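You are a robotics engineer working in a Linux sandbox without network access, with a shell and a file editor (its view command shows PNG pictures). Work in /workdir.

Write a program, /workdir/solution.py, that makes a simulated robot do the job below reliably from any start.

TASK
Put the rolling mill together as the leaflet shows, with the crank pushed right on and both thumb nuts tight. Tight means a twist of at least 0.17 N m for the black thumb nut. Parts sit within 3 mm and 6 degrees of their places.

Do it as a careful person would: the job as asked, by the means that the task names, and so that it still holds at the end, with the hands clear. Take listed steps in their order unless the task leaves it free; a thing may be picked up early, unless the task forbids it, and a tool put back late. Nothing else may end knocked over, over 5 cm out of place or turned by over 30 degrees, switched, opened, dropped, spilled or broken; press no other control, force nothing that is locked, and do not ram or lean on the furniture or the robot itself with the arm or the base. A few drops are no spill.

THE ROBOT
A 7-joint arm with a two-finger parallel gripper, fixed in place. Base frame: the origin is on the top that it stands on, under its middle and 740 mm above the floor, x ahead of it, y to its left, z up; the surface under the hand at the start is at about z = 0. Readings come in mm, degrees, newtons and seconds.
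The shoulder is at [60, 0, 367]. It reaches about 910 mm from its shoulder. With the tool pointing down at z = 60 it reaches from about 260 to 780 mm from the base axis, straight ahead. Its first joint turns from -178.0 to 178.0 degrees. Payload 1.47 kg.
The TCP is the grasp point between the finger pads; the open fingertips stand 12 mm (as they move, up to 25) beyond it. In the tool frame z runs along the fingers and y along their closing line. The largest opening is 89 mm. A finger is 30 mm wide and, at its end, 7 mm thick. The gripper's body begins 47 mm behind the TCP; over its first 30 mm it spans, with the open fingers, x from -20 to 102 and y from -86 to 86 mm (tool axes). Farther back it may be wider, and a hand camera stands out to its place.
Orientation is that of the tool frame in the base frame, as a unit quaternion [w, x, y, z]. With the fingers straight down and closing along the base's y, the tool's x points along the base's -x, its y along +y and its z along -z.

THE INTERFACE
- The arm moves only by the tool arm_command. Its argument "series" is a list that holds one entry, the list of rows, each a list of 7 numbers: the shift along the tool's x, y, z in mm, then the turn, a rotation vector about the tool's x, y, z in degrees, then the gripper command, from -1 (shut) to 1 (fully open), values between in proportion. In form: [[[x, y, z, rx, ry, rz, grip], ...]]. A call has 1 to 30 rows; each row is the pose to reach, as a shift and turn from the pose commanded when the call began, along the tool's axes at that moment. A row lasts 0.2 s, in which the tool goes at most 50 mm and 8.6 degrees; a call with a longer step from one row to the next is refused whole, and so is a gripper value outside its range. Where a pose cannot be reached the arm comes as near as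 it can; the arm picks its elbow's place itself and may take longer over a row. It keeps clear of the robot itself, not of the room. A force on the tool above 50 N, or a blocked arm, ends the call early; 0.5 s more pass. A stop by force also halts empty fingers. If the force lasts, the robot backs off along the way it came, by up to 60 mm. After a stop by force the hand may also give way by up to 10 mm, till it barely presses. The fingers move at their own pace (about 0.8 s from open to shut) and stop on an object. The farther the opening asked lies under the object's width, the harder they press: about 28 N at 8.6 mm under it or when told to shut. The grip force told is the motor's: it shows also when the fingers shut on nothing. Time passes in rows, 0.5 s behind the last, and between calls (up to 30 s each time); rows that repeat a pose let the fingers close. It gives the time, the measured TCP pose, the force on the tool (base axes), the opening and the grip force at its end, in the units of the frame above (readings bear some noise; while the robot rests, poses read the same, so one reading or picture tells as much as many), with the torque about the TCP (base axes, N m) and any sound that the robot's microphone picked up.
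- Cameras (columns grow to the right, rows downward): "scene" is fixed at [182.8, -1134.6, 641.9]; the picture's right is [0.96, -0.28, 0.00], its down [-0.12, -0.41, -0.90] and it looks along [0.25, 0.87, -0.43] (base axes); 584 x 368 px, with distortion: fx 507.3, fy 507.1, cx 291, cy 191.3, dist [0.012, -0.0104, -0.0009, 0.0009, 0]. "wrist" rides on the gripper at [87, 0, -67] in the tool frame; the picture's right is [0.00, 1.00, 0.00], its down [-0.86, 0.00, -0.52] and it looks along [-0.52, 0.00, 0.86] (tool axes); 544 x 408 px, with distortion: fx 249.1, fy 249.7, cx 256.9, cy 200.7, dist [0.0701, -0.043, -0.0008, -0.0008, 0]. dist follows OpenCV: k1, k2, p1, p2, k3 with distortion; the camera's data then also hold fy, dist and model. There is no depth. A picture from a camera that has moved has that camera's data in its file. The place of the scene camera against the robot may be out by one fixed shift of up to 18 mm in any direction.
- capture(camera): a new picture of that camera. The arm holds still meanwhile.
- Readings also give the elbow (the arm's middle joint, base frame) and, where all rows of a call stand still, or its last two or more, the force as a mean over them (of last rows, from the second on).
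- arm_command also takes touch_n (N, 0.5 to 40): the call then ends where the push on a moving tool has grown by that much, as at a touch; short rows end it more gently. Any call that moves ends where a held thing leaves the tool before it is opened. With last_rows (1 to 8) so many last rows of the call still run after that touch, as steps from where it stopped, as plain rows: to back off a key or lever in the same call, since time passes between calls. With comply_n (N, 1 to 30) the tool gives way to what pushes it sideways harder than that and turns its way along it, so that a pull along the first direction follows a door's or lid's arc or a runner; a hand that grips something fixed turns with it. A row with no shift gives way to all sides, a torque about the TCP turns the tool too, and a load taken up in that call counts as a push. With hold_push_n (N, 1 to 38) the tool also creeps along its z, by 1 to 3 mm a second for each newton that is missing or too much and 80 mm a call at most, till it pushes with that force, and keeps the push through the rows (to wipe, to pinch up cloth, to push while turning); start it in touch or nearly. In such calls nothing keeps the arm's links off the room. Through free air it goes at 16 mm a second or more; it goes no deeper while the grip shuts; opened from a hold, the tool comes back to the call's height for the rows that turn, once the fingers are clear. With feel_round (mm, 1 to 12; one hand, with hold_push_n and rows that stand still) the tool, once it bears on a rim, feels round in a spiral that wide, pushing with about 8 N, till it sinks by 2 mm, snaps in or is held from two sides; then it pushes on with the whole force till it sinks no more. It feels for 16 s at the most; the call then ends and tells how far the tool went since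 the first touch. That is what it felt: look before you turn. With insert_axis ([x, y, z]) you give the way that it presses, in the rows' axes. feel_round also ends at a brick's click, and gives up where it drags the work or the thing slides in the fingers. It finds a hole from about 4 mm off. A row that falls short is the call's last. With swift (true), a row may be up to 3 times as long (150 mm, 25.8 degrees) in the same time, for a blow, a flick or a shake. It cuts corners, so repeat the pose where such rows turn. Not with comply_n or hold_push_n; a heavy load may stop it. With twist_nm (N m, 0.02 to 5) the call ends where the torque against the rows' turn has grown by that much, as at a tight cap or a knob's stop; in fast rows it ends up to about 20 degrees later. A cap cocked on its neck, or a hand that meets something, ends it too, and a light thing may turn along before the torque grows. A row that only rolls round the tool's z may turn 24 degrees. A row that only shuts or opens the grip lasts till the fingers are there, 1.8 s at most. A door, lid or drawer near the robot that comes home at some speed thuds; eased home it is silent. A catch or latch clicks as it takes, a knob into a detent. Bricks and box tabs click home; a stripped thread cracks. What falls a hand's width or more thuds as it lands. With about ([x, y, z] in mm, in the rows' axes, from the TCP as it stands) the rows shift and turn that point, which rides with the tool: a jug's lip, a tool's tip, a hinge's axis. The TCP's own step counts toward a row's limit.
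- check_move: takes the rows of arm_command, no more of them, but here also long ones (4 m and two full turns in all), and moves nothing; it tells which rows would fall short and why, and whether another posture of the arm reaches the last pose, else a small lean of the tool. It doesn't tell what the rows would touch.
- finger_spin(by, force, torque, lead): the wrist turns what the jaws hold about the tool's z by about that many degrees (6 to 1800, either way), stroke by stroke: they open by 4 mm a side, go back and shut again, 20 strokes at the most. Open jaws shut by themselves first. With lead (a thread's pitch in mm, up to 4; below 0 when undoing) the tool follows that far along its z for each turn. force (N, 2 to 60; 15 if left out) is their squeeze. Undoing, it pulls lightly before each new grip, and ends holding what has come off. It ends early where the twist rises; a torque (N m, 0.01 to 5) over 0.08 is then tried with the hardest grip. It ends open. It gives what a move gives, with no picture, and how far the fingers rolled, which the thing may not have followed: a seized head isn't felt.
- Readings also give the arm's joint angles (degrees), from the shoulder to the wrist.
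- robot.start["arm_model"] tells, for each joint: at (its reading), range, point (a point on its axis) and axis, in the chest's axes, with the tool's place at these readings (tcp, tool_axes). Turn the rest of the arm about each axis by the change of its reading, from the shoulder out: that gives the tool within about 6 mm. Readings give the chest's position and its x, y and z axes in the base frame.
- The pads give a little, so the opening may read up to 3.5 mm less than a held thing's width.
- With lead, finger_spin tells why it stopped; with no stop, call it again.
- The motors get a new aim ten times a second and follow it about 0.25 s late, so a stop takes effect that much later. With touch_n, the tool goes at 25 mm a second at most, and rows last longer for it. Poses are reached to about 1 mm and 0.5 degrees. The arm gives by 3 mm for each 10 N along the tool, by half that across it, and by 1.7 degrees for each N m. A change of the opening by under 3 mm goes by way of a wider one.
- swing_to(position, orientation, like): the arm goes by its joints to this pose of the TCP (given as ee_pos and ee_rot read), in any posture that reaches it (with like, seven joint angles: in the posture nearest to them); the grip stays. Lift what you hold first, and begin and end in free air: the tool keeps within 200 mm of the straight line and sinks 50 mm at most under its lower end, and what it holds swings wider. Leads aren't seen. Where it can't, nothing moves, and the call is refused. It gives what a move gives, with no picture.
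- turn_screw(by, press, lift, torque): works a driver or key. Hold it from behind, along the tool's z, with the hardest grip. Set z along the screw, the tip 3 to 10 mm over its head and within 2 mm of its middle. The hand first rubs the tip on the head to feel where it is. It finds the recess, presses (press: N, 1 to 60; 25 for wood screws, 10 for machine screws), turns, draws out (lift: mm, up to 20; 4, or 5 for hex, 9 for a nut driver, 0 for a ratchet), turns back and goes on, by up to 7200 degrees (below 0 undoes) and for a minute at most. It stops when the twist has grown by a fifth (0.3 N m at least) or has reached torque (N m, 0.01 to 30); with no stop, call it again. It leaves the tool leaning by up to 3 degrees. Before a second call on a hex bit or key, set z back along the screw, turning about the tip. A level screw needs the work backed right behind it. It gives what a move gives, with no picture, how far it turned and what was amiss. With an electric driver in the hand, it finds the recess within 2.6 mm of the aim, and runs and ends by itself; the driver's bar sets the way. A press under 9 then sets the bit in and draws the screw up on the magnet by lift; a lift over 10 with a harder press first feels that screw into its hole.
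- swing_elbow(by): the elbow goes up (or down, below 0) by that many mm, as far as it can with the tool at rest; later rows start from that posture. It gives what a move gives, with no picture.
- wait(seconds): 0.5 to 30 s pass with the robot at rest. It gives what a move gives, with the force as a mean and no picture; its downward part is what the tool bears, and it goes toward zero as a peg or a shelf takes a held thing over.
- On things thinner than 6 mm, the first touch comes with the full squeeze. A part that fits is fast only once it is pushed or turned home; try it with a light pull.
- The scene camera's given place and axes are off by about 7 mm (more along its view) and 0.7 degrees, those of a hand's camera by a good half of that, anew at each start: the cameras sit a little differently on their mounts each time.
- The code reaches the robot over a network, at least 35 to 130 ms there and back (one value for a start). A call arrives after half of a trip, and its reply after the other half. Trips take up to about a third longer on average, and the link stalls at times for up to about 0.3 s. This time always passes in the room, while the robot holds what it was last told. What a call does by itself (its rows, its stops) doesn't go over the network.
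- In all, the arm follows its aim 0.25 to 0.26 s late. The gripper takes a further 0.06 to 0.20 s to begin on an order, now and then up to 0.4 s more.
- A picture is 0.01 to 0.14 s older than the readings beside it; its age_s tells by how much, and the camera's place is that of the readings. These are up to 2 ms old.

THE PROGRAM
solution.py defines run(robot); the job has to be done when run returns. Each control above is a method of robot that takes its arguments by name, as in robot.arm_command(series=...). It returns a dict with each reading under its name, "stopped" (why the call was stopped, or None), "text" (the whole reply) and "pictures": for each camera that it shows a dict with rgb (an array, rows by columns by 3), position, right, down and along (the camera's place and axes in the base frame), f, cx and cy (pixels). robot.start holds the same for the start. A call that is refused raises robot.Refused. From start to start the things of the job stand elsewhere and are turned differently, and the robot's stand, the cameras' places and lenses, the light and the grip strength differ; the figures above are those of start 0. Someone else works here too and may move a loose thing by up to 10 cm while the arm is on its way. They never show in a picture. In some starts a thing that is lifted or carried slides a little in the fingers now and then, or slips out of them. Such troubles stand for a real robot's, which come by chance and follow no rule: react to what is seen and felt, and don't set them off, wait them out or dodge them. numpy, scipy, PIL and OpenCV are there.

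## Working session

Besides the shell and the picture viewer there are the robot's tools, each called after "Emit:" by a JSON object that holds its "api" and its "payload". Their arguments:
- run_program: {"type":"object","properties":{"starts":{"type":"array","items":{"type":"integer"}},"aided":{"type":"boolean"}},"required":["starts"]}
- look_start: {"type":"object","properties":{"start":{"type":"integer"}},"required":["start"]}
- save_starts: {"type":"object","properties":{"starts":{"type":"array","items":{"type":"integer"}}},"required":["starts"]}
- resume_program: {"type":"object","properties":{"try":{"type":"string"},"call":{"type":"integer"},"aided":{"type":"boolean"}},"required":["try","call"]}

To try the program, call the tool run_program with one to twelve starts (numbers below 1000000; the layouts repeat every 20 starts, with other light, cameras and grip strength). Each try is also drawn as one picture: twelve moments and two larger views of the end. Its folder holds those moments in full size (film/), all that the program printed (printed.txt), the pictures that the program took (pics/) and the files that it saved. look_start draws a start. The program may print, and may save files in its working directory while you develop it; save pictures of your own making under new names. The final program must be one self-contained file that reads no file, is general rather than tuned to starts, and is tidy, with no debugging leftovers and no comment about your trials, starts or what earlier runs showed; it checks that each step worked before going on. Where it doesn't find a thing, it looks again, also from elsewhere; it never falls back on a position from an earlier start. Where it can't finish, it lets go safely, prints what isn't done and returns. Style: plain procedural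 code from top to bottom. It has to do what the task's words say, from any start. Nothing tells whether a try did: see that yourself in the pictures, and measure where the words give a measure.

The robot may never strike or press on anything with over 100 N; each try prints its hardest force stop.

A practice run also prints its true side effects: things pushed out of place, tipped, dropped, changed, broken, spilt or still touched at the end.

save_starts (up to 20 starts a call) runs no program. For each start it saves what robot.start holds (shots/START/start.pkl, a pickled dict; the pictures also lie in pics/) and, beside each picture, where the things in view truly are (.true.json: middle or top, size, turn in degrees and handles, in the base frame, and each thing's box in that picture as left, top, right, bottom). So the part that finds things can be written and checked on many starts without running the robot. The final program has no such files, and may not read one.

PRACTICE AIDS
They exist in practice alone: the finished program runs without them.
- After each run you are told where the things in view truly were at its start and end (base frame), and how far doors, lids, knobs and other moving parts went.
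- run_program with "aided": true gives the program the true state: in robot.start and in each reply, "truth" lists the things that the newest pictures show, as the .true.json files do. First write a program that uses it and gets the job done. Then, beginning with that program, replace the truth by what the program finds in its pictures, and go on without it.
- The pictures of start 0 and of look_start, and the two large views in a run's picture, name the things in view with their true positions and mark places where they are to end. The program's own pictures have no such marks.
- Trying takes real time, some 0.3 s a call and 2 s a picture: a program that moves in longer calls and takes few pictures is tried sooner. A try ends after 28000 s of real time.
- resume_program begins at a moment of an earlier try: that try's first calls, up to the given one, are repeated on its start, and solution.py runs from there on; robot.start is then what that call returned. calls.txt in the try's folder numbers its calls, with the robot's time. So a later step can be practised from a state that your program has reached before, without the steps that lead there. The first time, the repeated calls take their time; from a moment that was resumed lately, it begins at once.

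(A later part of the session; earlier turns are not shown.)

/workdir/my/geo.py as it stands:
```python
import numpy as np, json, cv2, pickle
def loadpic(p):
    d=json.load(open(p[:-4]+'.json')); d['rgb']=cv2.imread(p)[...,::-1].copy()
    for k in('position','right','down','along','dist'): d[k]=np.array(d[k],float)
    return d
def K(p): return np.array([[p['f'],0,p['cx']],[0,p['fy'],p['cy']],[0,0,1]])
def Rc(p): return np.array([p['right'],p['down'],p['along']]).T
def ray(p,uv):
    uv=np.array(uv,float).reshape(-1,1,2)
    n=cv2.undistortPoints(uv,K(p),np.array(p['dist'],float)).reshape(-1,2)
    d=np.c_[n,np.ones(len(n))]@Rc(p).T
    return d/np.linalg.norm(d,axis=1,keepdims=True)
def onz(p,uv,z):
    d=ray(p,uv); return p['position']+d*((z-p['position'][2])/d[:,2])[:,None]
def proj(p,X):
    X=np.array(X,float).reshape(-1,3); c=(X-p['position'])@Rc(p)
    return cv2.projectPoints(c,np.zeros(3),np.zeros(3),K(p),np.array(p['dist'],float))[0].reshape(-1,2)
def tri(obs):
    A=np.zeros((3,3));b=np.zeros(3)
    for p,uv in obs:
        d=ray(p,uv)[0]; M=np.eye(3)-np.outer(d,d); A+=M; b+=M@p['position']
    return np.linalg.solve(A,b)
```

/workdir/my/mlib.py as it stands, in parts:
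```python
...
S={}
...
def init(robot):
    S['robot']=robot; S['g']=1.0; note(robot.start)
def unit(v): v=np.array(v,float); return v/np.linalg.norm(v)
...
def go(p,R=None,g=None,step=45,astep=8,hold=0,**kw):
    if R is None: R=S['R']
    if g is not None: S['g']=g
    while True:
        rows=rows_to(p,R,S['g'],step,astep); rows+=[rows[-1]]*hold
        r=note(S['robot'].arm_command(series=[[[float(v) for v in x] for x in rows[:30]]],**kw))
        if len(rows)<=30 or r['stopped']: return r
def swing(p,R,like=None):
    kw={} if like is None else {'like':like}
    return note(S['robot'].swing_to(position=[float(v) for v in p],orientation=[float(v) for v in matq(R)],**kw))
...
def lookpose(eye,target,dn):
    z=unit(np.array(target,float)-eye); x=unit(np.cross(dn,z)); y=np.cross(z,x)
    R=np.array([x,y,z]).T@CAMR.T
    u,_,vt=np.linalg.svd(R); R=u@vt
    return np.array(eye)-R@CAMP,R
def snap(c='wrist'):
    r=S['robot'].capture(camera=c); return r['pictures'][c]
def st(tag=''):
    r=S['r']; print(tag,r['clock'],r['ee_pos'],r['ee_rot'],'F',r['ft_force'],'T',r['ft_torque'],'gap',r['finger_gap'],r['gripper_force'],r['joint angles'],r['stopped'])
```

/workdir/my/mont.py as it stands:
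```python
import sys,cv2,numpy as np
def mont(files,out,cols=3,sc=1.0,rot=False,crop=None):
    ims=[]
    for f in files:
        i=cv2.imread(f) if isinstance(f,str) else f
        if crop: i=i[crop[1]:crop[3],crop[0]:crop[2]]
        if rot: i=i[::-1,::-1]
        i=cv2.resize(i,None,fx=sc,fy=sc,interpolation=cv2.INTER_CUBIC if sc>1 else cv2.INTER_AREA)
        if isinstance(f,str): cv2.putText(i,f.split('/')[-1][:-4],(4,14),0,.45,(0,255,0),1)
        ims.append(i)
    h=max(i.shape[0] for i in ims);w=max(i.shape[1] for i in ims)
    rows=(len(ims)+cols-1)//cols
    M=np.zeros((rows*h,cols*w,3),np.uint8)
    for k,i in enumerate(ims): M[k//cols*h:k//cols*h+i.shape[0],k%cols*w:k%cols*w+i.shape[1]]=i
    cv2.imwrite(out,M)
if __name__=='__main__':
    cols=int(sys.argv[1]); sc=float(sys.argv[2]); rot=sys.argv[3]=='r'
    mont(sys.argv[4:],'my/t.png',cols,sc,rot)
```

View /workdir/my/t.png

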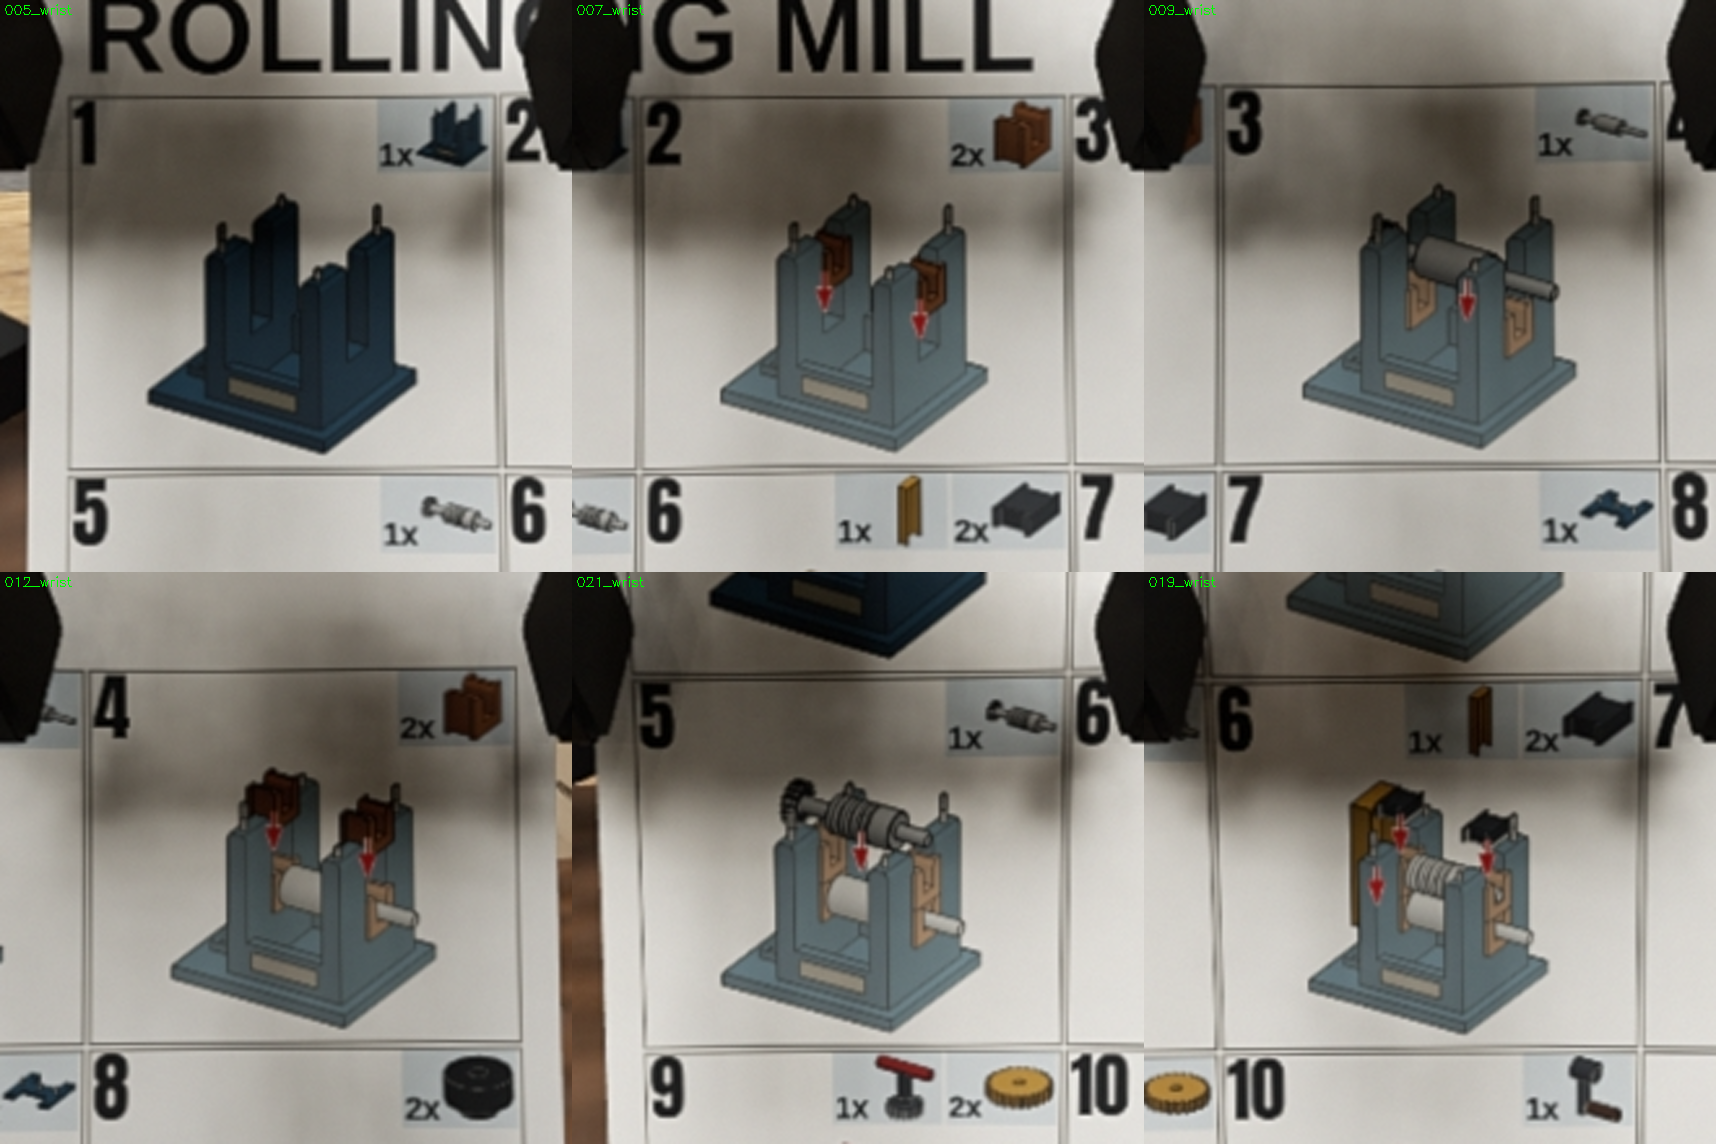

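View /workdir/my/t2.png

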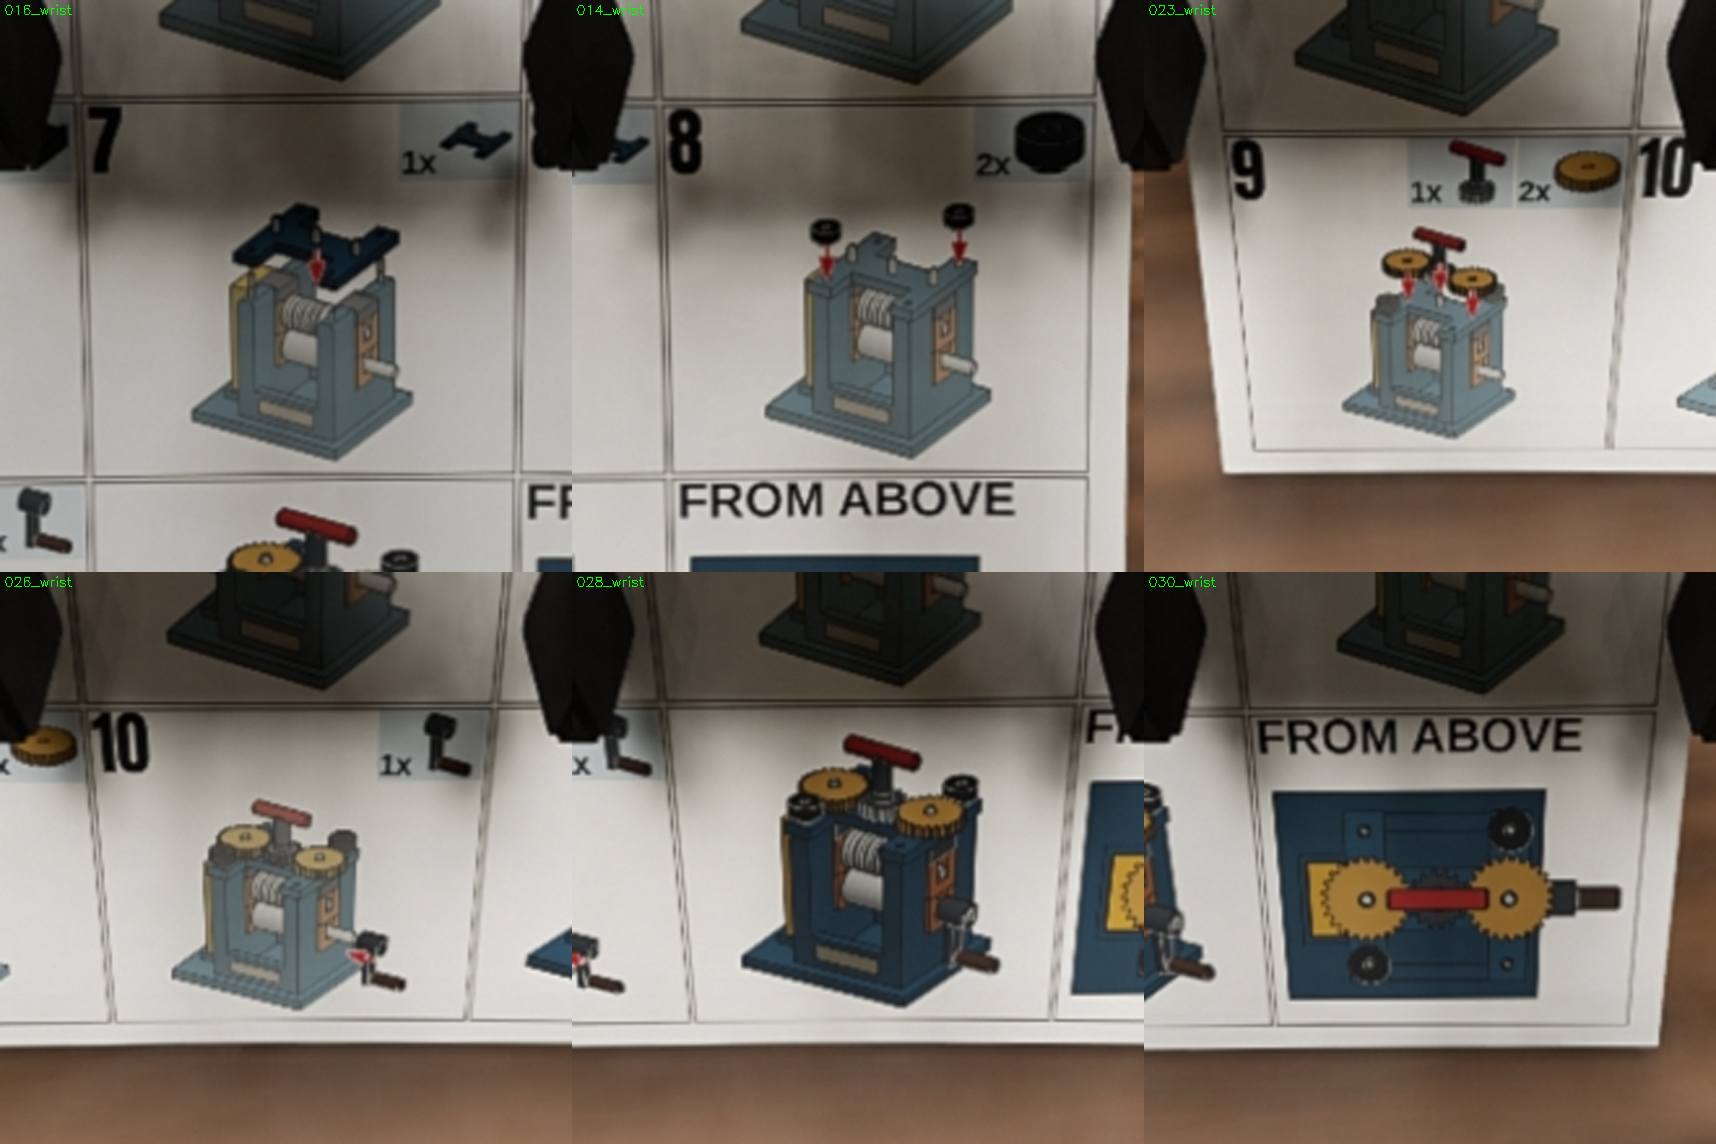

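```bash
cd /workdir
cat > my/e3.py <<'E'
def handpts():
    P=[]
    for x in(-15,15):
        for y in(-55,-44,44,55):
            for z in(12,-10,-30): P.append([x,y,z])
    for x in(-40,0,40):
        for y in(-86,-40,0,40,86):
            for z in(-47,-90,-140,-190): P.append([x,y,z])
    for x in(70,105):
        for y in(-25,25):
            for z in(-47,-90): P.append([x,y,z])
    return np.array(P,float)
def clear(p,R,things):
    X=p+handpts()@R.T
    if X[:,2].min()<25: return False
    for t in things:
        c=np.array(t['centre']); r=np.hypot(*t['size'][:2])/2 if t['tilt']<45 else max(t['size'])/2+10
        if ((np.hypot(*(X-c)[:,:2].T)<r+12)&(X[:,2]<t['foot_top_z'][1]+12)).any(): return False
    BL=np.array([327.7,54.7,4]);BR=np.array([664.6,297.6,4]);TL=np.array([245.4,172.4,262.5])
    u=unit(BR-BL);v=unit(TL-BL);N=unit(np.cross(u,v))
    Y=X-BL
    if ((Y@N<25)&(Y@u>-30)&(Y@u<445)&(X[:,2]<300)).any(): return False
    return True
def reach(p,R):
    w=p-R[:,2]*247-[60,0,367]; 
    a=w@R[:,2]; b=np.linalg.norm(w-a*R[:,2])
    return np.hypot(a,b-76)<635 and np.linalg.norm(w)>230
def run(robot):
    init(robot)
    things=THINGS
    go([S['p'][0],S['p'][1],400])
    log=[]
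    def view(name,T,az,el,d):
        e=np.radians(el);a=np.radians(az)
        h=np.array([np.cos(a),np.sin(a),0]); dirv=h*np.sin(e)+np.array([0,0,-np.cos(e)])
        p,R=lookpose(np.array(T)-dirv*d,T,h*np.cos(e)+np.array([0,0,np.sin(e)]))
        if not clear(p,R,things) or not reach(p,R): print('skip',name,az,el); return
        try:
            if S['p'][2]<260: go([S['p'][0],S['p'][1],260]) if reach(np.array([S['p'][0],S['p'][1],260]),S['R']) else go(S['p']-S['R'][:,2]*150)
            q=np.array([p[0],p[1],max(260,p[2])])
            if not reach(q,R): q=p-R[:,2]*150
            swing(q,R)
        except robot.Refused as ex: print('refused',name,az,el,str(ex)[:100]); return
        r=go(p,R,hold=3)
        if r['stopped']: st(); return
        pic=snap(); log.append((name,az,el,d,pic,r['ee_pos'],r['ee_rot'],r['joint angles']))
    by=lambda n,i=0:[t for t in things if t['name']==n][i]
    f=by('rolling mill frame')
    for k in range(4):
        view('frame',np.array(f['centre'])+[0,0,20],f['yaw']+90*k+20,35,210)
        view('frame',np.array(f['centre'])+[0,0,0],f['yaw']+90*k,65,215)
    view('frame',np.array(f['centre'])+[0,0,60],f['yaw']-90,0,160)
    view('frame',np.array(f['centre'])+[0,0,60],f['yaw']-180,0,160)
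    for n,i,views in [('bronze bearing block',1,[(0,0),(0,65),(90,65),(-45,40),(200,40),(270,65)]),('steel pressure block',1,[(0,0),(0,62),(90,62),(45,35)]),
        ('yellow gear guard',0,[(0,0),(0,65),(180,65),(90,65),(135,50),(200,75),(-45,50)]),('grooved roller',0,[(90,0),(90,55),(270,55),(180,55),(0,55),(90,30)]),('long shaft roller',0,[(90,0),(270,50),(180,50),(90,45)]),
        ('mill top plate',0,[(103,0),(180,10),(90,55),(180,55),(135,35),(225,35)]),('brass adjusting gear',0,[(-45,12),(-45,35),(0,62),(-90,62)]),('black thumb nut',0,[(0,0),(0,40),(-40,66)]),
        ('red adjusting handle',0,[(110,35),(90,65),(135,65)]),('rolling mill crank',0,[(90,62),(120,45),(110,70),(65,60)])]:
        t=by(n,i)
        for az,el in views:
            view(n,np.array(t['centre'])+([0,0,25] if 'guard' in n and el<30 else 0),t['yaw']+az,el,175 if 'guard' in n else 150 if 'plate' in n or 'roller' in n or el>50 else 140)
    pickle.dump(log,open('log.pkl','wb'))
    print(len(log))
E
(echo "THINGS=$(python3 -c "import json;print(json.load(open('shots/7/pics/000_scene.true.json'))['things'])")"; cat my/mlib.py my/e3.py) > solution.py
```

```text
(no output)
```

Emit:
{"api": "run_program", "payload": {"starts": [7]}}

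```text
start 7: the program ran to its end; ended at 237 s after 134 calls; force stops 0; side effects: none; picture: runs/006_start7/film.png
truly, at the start (base frame, mm): rolling mill frame middle [566.0, -20.0, 74.0], turned 121.0 degrees; bronze bearing block middle [493.0, -280.0, 24.0], turned -44.0 degrees; bronze bearing block middle [421.0, -430.0, 16.0], turned 81.0 degrees; bronze bearing block middle [356.0, -454.0, 16.0], turned -36.0 degrees; bronze bearing block middle [423.0, -79.0, 24.0], turned 45.0 degrees; long shaft roller middle [320.0, -113.0, 28.0], turned 45.0 degrees; steel pressure block middle [713.0, -86.0, 6.0], turned 84.0 degrees; grooved roller middle [356.0, -168.0, 28.0], turned 45.0 degrees; steel pressure block middle [457.0, -244.0, 14.0], turned -54.0 degrees; yellow gear guard middle [252.0, -313.0, 54.0], turned 179.0 degrees; mill top plate middle [667.0, 141.0, 28.0], turned -103.0 degrees; brass adjusting gear middle [751.0, 71.0, 21.0], turned 44.0 degrees; brass adjusting gear middle [812.0, 130.0, 21.0], turned 44.0 degrees; red adjusting handle middle [784.0, 312.0, 34.0], turned -86.0 degrees; rolling mill crank middle [854.0, 223.0, 37.0], turned -90.0 degrees; black thumb nut middle [670.0, -131.0, 8.0], turned 4.0 degrees
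truly, at the end (base frame, mm): rolling mill frame middle [566.0, -20.0, 74.0], turned 121.0 degrees; bronze bearing block middle [493.0, -280.0, 24.0], turned -44.0 degrees; bronze bearing block middle [421.0, -430.0, 16.0], turned 81.0 degrees; bronze bearing block middle [295.0, -378.0, 16.0], turned -13.0 degrees; bronze bearing block middle [423.0, -79.0, 24.0], turned 45.0 degrees; long shaft roller middle [320.0, -113.0, 28.0], turned 45.0 degrees; steel pressure block middle [713.0, -86.0, 6.0], turned 84.0 degrees; grooved roller middle [356.0, -168.0, 28.0], turned 45.0 degrees; steel pressure block middle [457.0, -244.0, 14.0], turned -54.0 degrees; yellow gear guard middle [252.0, -313.0, 54.0], turned 179.0 degrees; mill top plate middle [667.0, 141.0, 28.0], turned -103.0 degrees; brass adjusting gear middle [751.0, 71.0, 21.0], turned 44.0 degrees; brass adjusting gear middle [812.0, 130.0, 21.0], turned 44.0 degrees; red adjusting handle middle [784.0, 312.0, 34.0], turned -86.0 degrees; rolling mill crank middle [854.0, 223.0, 37.0], turned -90.0 degrees; black thumb nut middle [670.0, -131.0, 8.0], turned 4.0 degrees
skip frame 121.0 65
skip frame 211.0 65
skip frame 301.0 65
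skip frame 391.0 65
refused bronze bearing block 171.0 65 it found no way there; nothing moved
skip steel pressure block 36.0 62
skip grooved roller 135.0 0
skip grooved roller 225.0 55
skip long shaft roller 135.0 0
skip long shaft roller 315.0 50
skip mill top plate 0.0 0
skip mill top plate -13.0 55
skip mill top plate 77.0 55
skip mill top plate 32.0 35
skip mill top plate 122.0 35
skip brass adjusting gear -1.0 12
skip brass adjusting gear 44.0 62
skip black thumb nut 4.0 0
skip black thumb nut 4.0 40
skip black thumb nut -36.0 66
skip red adjusting handle 24.0 35
skip red adjusting handle 4.0 65
skip rolling mill crank 30.0 45
skip rolling mill crank -25.0 60
33
```

```bash
cd /workdir; ls runs/006_start7; python3 -c "
import sys,glob,pickle; sys.path.insert(0,'my')
from mont import *
L=pickle.load(open(glob.glob('runs/006_start7/**/log.pkl',recursive=True)[0],'rb'))
for i,l in enumerate(L): print(i,l[:4],l[5])
mont([l[4]['rgb'][...,::-1].copy() for l in L[:6]],'my/t.png',3,1.6,True,(90,20,430,340))
mont([l[4]['rgb'][...,::-1].copy() for l in L[6:14]],'my/t2.png',4,3.6,True,(197,140,317,260))
"
```

```text
calls.txt
film
film.png
log.pkl
pics
printed.txt
solution.py
0 ('frame', 141.0, 35, 210) [588.7, -38.6, 205.3]
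1 ('frame', 231.0, 35, 210) [584.2, 3.3, 204.1]
2 ('frame', 321.0, 35, 210) [543.1, -1.7, 206.0]
3 ('frame', 411.0, 35, 210) [547.2, -42.7, 205.5]
4 ('frame', 31.0, 0, 160) [599.3, 0.6, 190.3]
5 ('frame', -59.0, 0, 160) [586.8, -55.0, 191.2]
6 ('bronze bearing block', 81.0, 0, 140) [425.5, -391.9, 53.6]
7 ('bronze bearing block', 81.0, 65, 150) [417.1, -455.8, 72.9]
8 ('bronze bearing block', 36.0, 40, 140) [426.6, -425.2, 69.9]
9 ('bronze bearing block', 281.0, 40, 140) [422.3, -436.5, 71.1]
10 ('bronze bearing block', 351.0, 65, 150) [396.2, -425.3, 71.1]
11 ('steel pressure block', -54.0, 0, 140) [480.3, -277.2, 51.7]
12 ('steel pressure block', -54.0, 62, 150) [442.9, -226.2, 70.4]
13 ('steel pressure block', -9.0, 35, 140) [466.8, -245.5, 69.5]
14 ('yellow gear guard', 179.0, 0, 175) [211.2, -312.3, 152.5]
15 ('yellow gear guard', 179.0, 65, 175) [300.6, -314.3, 121.6]
16 ('yellow gear guard', 359.0, 65, 175) [203.2, -311.1, 119.7]
17 ('yellow gear guard', 269.0, 65, 175) [253.3, -263.8, 121.2]
18 ('yellow gear guard', 314.0, 50, 175) [231.6, -290.9, 131.3]
19 ('yellow gear guard', 379.0, 75, 175) [195.9, -332.4, 111.6]
20 ('yellow gear guard', 134.0, 50, 175) [274.3, -334.7, 130.6]
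21 ('grooved roller', 135.0, 55, 150) [365.9, -179.0, 87.7]
22 ('grooved roller', 315.0, 55, 150) [344.8, -155.2, 88.7]
23 ('grooved roller', 45.0, 55, 150) [345.4, -179.8, 87.9]
24 ('grooved roller', 135.0, 30, 150) [349.2, -159.3, 89.1]
25 ('long shaft roller', 225.0, 50, 150) [328.2, -107.0, 90.2]
26 ('long shaft roller', 135.0, 45, 150) [323.2, -116.7, 89.2]
27 ('mill top plate', 77.0, 10, 150) [674.3, 171.1, 82.0]
28 ('brass adjusting gear', -1.0, 35, 140) [761.3, 71.3, 74.3]
29 ('brass adjusting gear', -46.0, 62, 150) [733.6, 88.4, 78.0]
30 ('red adjusting handle', 49.0, 65, 150) [767.5, 291.3, 90.5]
31 ('rolling mill crank', 0.0, 62, 150) [831.2, 222.4, 95.5]
32 ('rolling mill crank', 20.0, 70, 150) [824.2, 213.5, 91.3]
```

View /workdir/my/t.png

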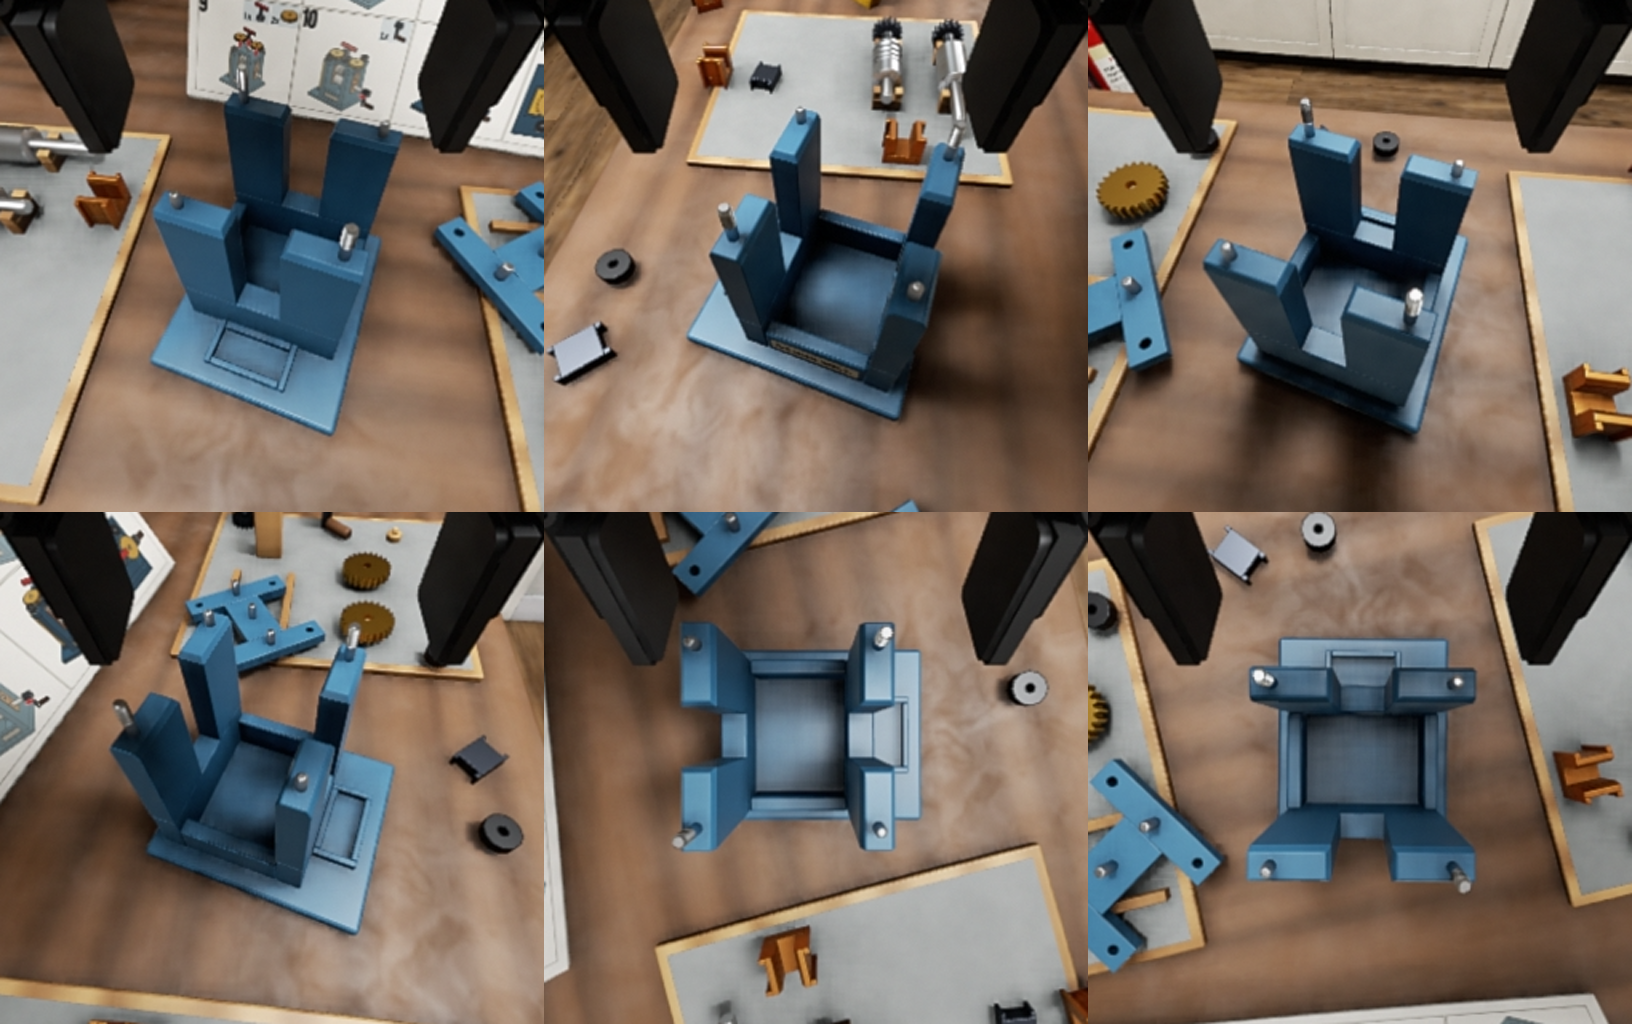

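View /workdir/my/t2.png

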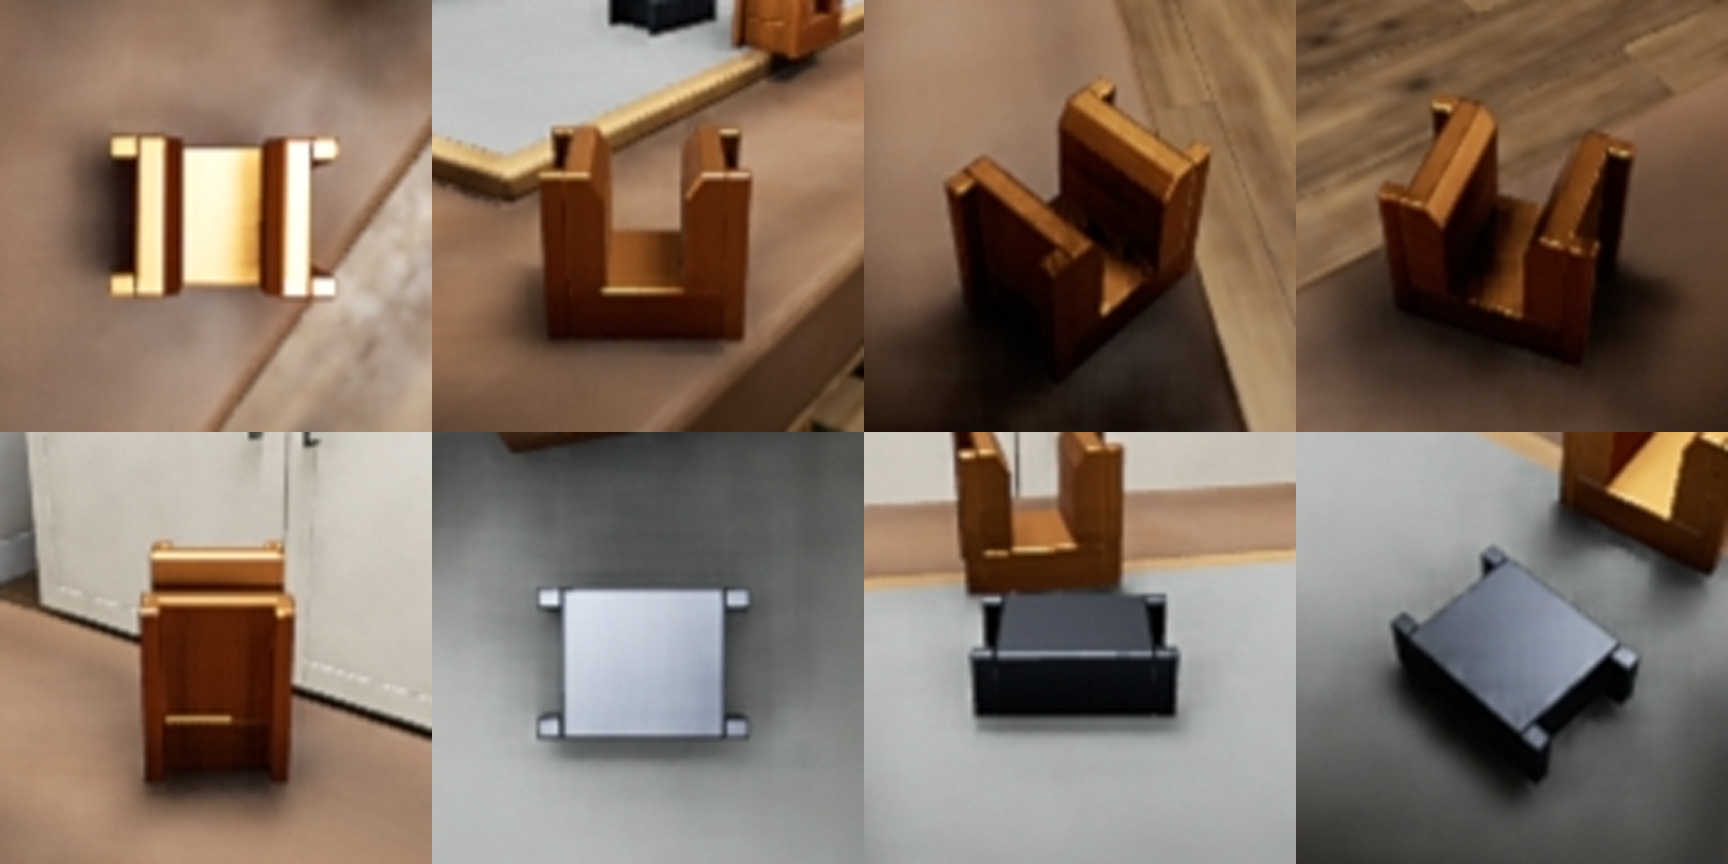

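```bash
cd /workdir; python3 -c "
import sys,glob,pickle; sys.path.insert(0,'my')
from mont import *
L=pickle.load(open(glob.glob('runs/006_start7/**/log.pkl',recursive=True)[0],'rb'))
mont([l[4]['rgb'][...,::-1].copy() for l in L[14:21]+L[27:28]],'my/t.png',4,1.8,True,(137,80,377,320))
mont([l[4]['rgb'][...,::-1].copy() for l in L[21:27]],'my/t2.png',3,2,True,(117,110,397,290))
mont([l[4]['rgb'][...,::-1].copy() for l in L[28:]],'my/t3.png',3,3,True,(167,120,347,280))
"
```

```text
(no output)
```

View /workdir/my/t.png

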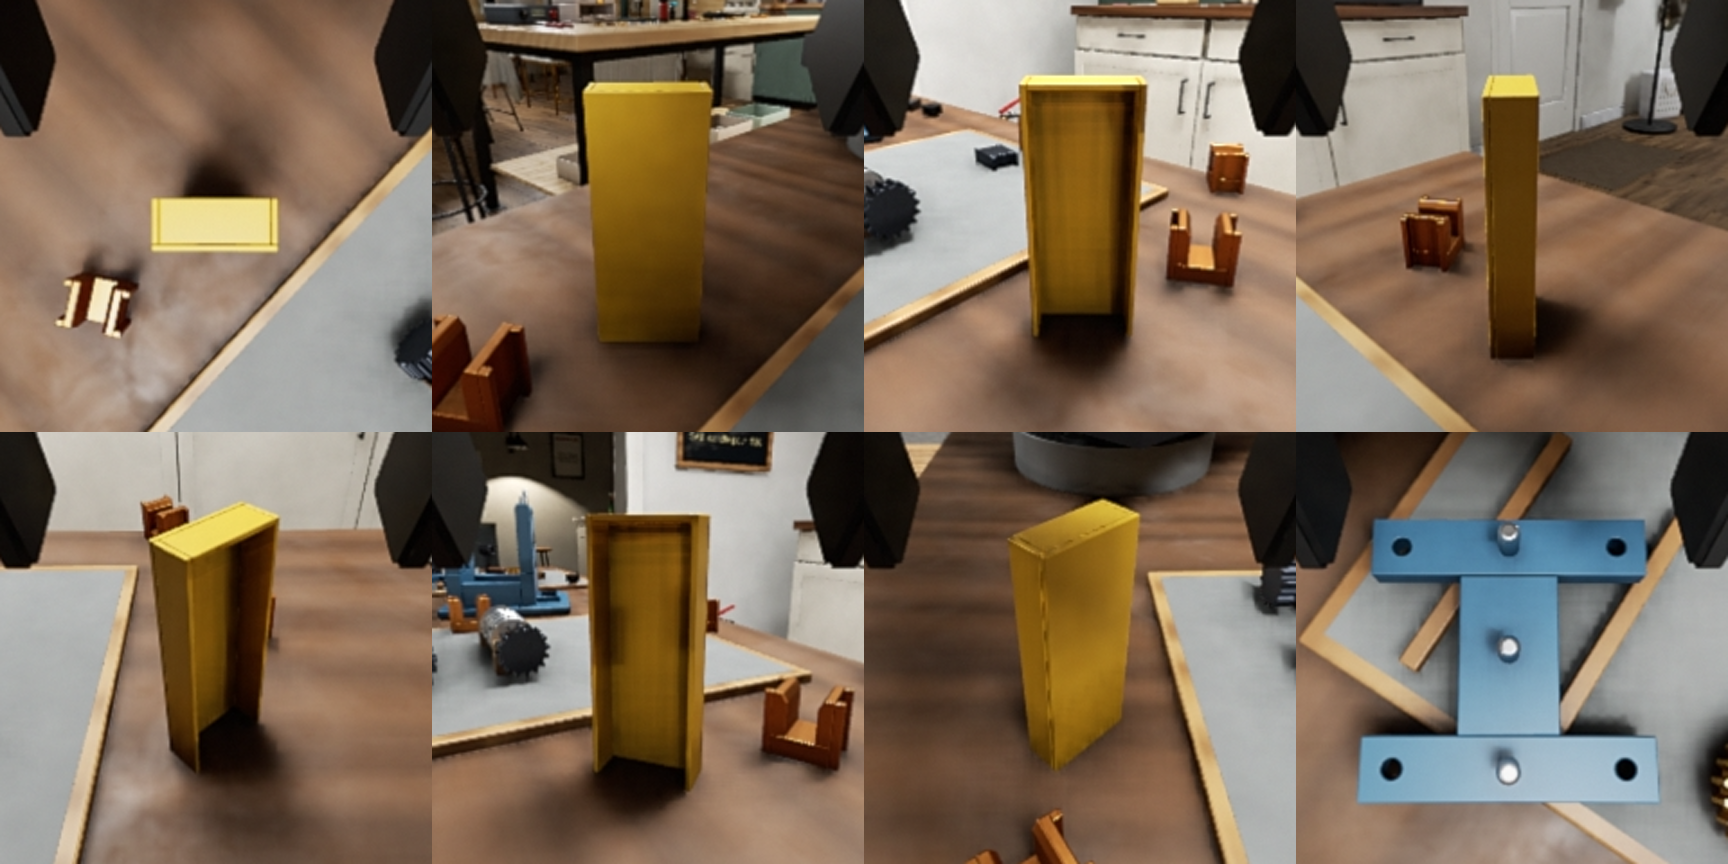

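View /workdir/my/t2.png

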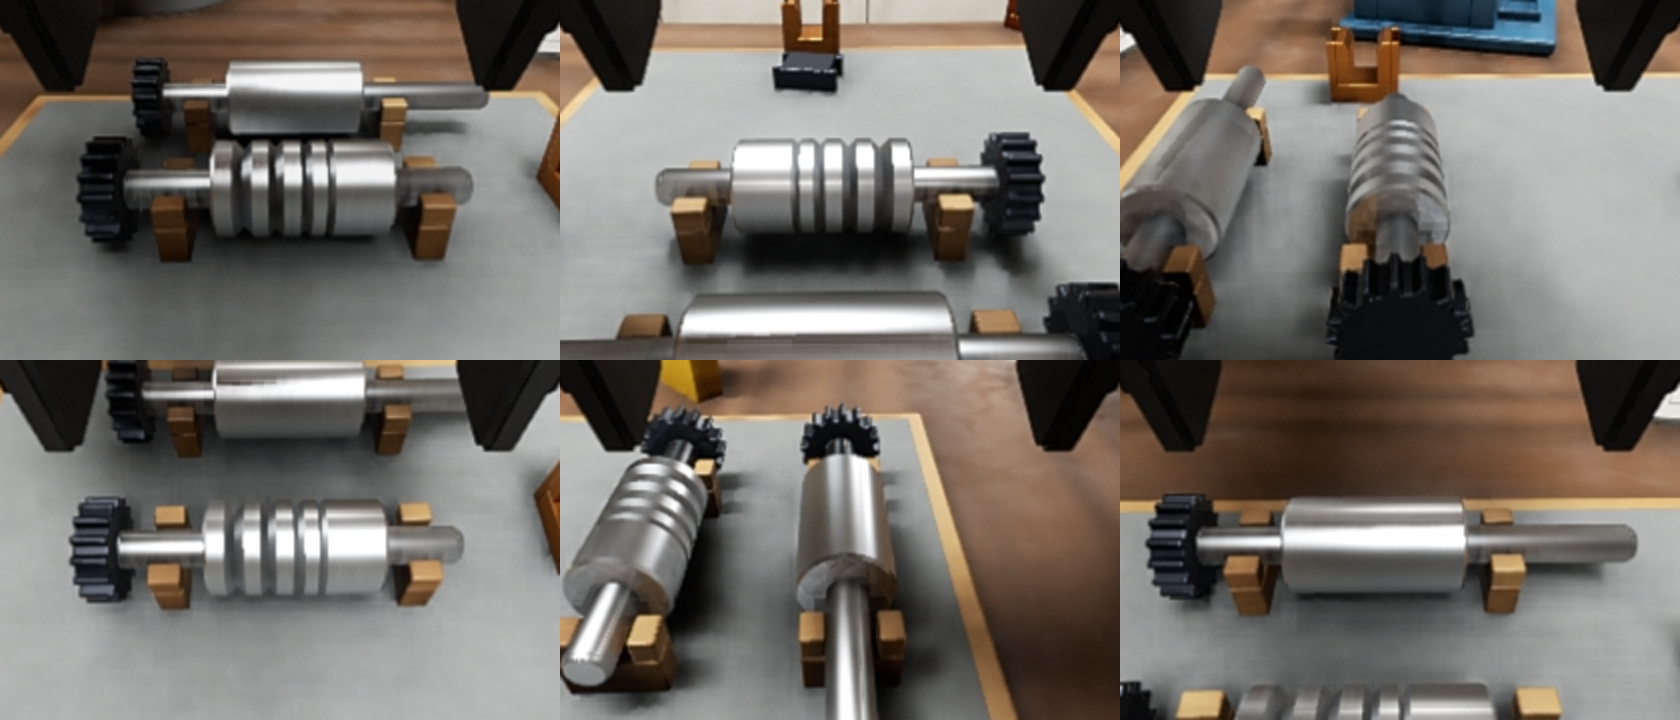

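View /workdir/my/t3.png

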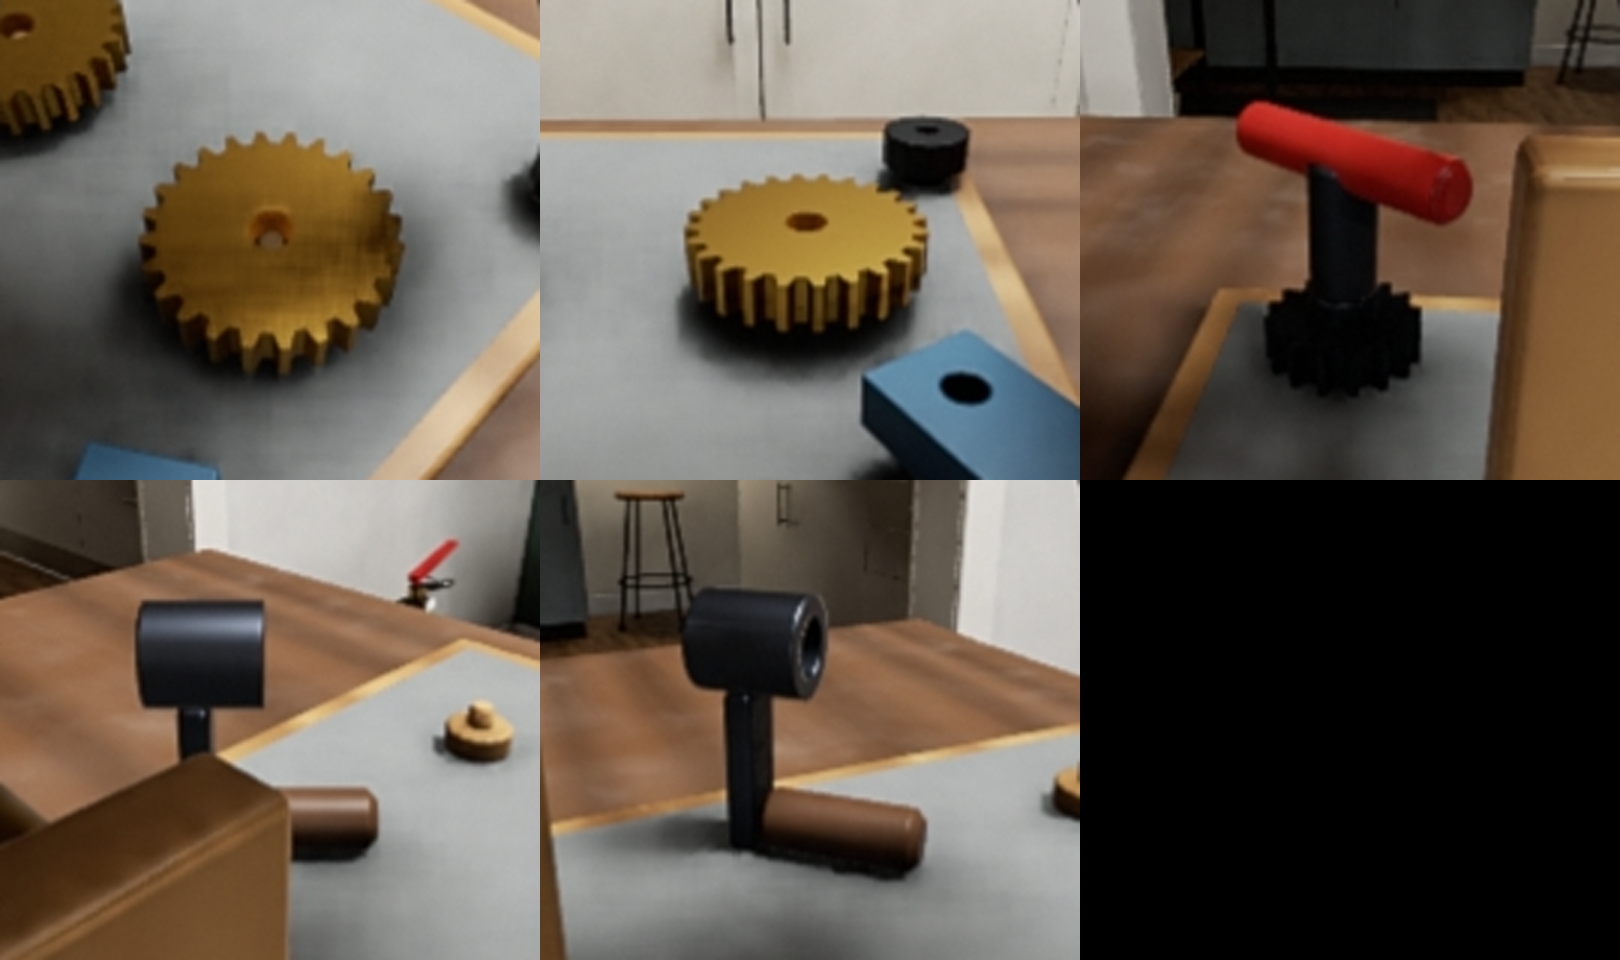

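```bash
cd /workdir; cat > my/ba.py <<'E'
import sys,glob,pickle; sys.path.insert(0,'my')
from geo import *
from scipy.optimize import least_squares
from scipy.spatial.transform import Rotation as Rot
L=pickle.load(open('runs/006_start7/log.pkl','rb'))
pics=[l[4] for l in L]+[loadpic(f) for f in sorted(glob.glob('runs/005_start7/pics/*wrist.png'))[1:]+sorted(glob.glob('runs/004_start7/pics/*wrist.png'))[1:]]
print({k:v for k,v in pics[0].items() if k!='rgb'},L[0][5:])
sift=cv2.SIFT_create(contrastThreshold=0.02,enable_precise_upscale=True)
F=[]
for p in pics:
    g=cv2.cvtColor(p['rgb'],cv2.COLOR_RGB2GRAY); m=np.full(g.shape,255,np.uint8); m[235:,:175]=0;m[235:,345:]=0;m[370:]=0
    k,d=sift.detectAndCompute(g,m); F.append((np.array([x.pt for x in k]),d))
M=[]
bf=cv2.BFMatcher()
for i in range(len(pics)):
  for j in range(i):
    ms=[a for a,b in bf.knnMatch(F[i][1],F[j][1],k=2) if a.distance<.7*b.distance]
    if len(ms)<8: continue
    a=F[i][0][[m.queryIdx for m in ms]]; b=F[j][0][[m.trainIdx for m in ms]]
    da,db=ray(pics[i],a),ray(pics[j],b); t=pics[i]['position']-pics[j]['position']; t/=np.linalg.norm(t)
    e=np.cross(da,db)@t
    ok=abs(e)<.04
    if ok.sum()>=8: M.append((i,j,a[ok],b[ok]))
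print(len(M),sum(len(m[2]) for m in M))
def adj(p,x):
    q=dict(p); R=Rc(p); u,_,vt=np.linalg.svd(R);R=u@vt; q['position']=p['position']+R@x[:3]; R=R@Rot.from_rotvec(x[3:6],degrees=True).as_matrix()
    q['right'],q['down'],q['along']=R.T
    if len(x)>6:
        q['f']=p['f']+x[6];q['fy']=p['fy']+x[7];q['cx']=p['cx']+x[8];q['cy']=p['cy']+x[9];q['dist']=p['dist']+np.r_[x[10:12]/100,0,0,0]
    return q
def res(x):
    P=[adj(p,x) for p in pics]; r=[]
    for i,j,a,b in M:
        da,db=ray(P[i],a),ray(P[j],b); t=P[i]['position']-P[j]['position']; t/=np.linalg.norm(t)
        r.append(np.cross(da,db)@t/np.sqrt((np.cross(da,t)**2).sum(1)+(np.cross(db,t)**2).sum(1))*250)
    return np.concatenate(r)
for n in (6,12):
    r=least_squares(res,np.zeros(n),loss='soft_l1'); r=least_squares(res,r.x,loss='cauchy',f_scale=.3)
    print(r.x.round(3),np.median(abs(r.fun)),np.median(abs(res(np.zeros(6)))), np.sqrt(np.diag(np.linalg.inv(r.jac.T@r.jac))).round(3)*.3)
E
time python3 my/ba.py
```

```text
{'position': array([659.5, -96.4, 267.4]), 'right': array([-6.305e-01, -7.762e-01,  4.000e-04]), 'down': array([-0.6349,  0.516 ,  0.575 ]), 'along': array([-0.4465,  0.3623, -0.8182]), 'f': 249.1, 'cx': 256.9, 'cy': 200.7, 'fy': 249.7, 'dist': array([ 0.0701, -0.043 , -0.0008, -0.0008,  0.    ]), 'model': 'radial', 'age_s': 0.029} ([588.7, -38.6, 205.3], [-0.011, 0.942, -0.334, -0.033], [-28.5, 24.0, 26.0, 108.5, -10.1, 53.4, 41.2])
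192 9081
[ 0.103  1.687 -8.318  0.03  -0.026  0.053] 0.19894692143050588 0.6655670650418826 [0.0405 0.051  0.0441 0.0066 0.0054 0.003 ]
[-1.270e-01  1.577e+00 -7.923e+00  7.600e-02 -1.070e-01  4.200e-02
 -4.700e-01 -4.200e-01 -6.950e-01 -3.330e-01  4.000e-03  1.000e-03] 0.19040951072158127 0.6655670650418826 [0.0438 0.0594 0.0885 0.015  0.009  0.0033 0.0999 0.0984 0.0573 0.0825
 0.0834 0.0546]
real	0m11.234s
user	0m16.700s
sys	0m0.497s
```

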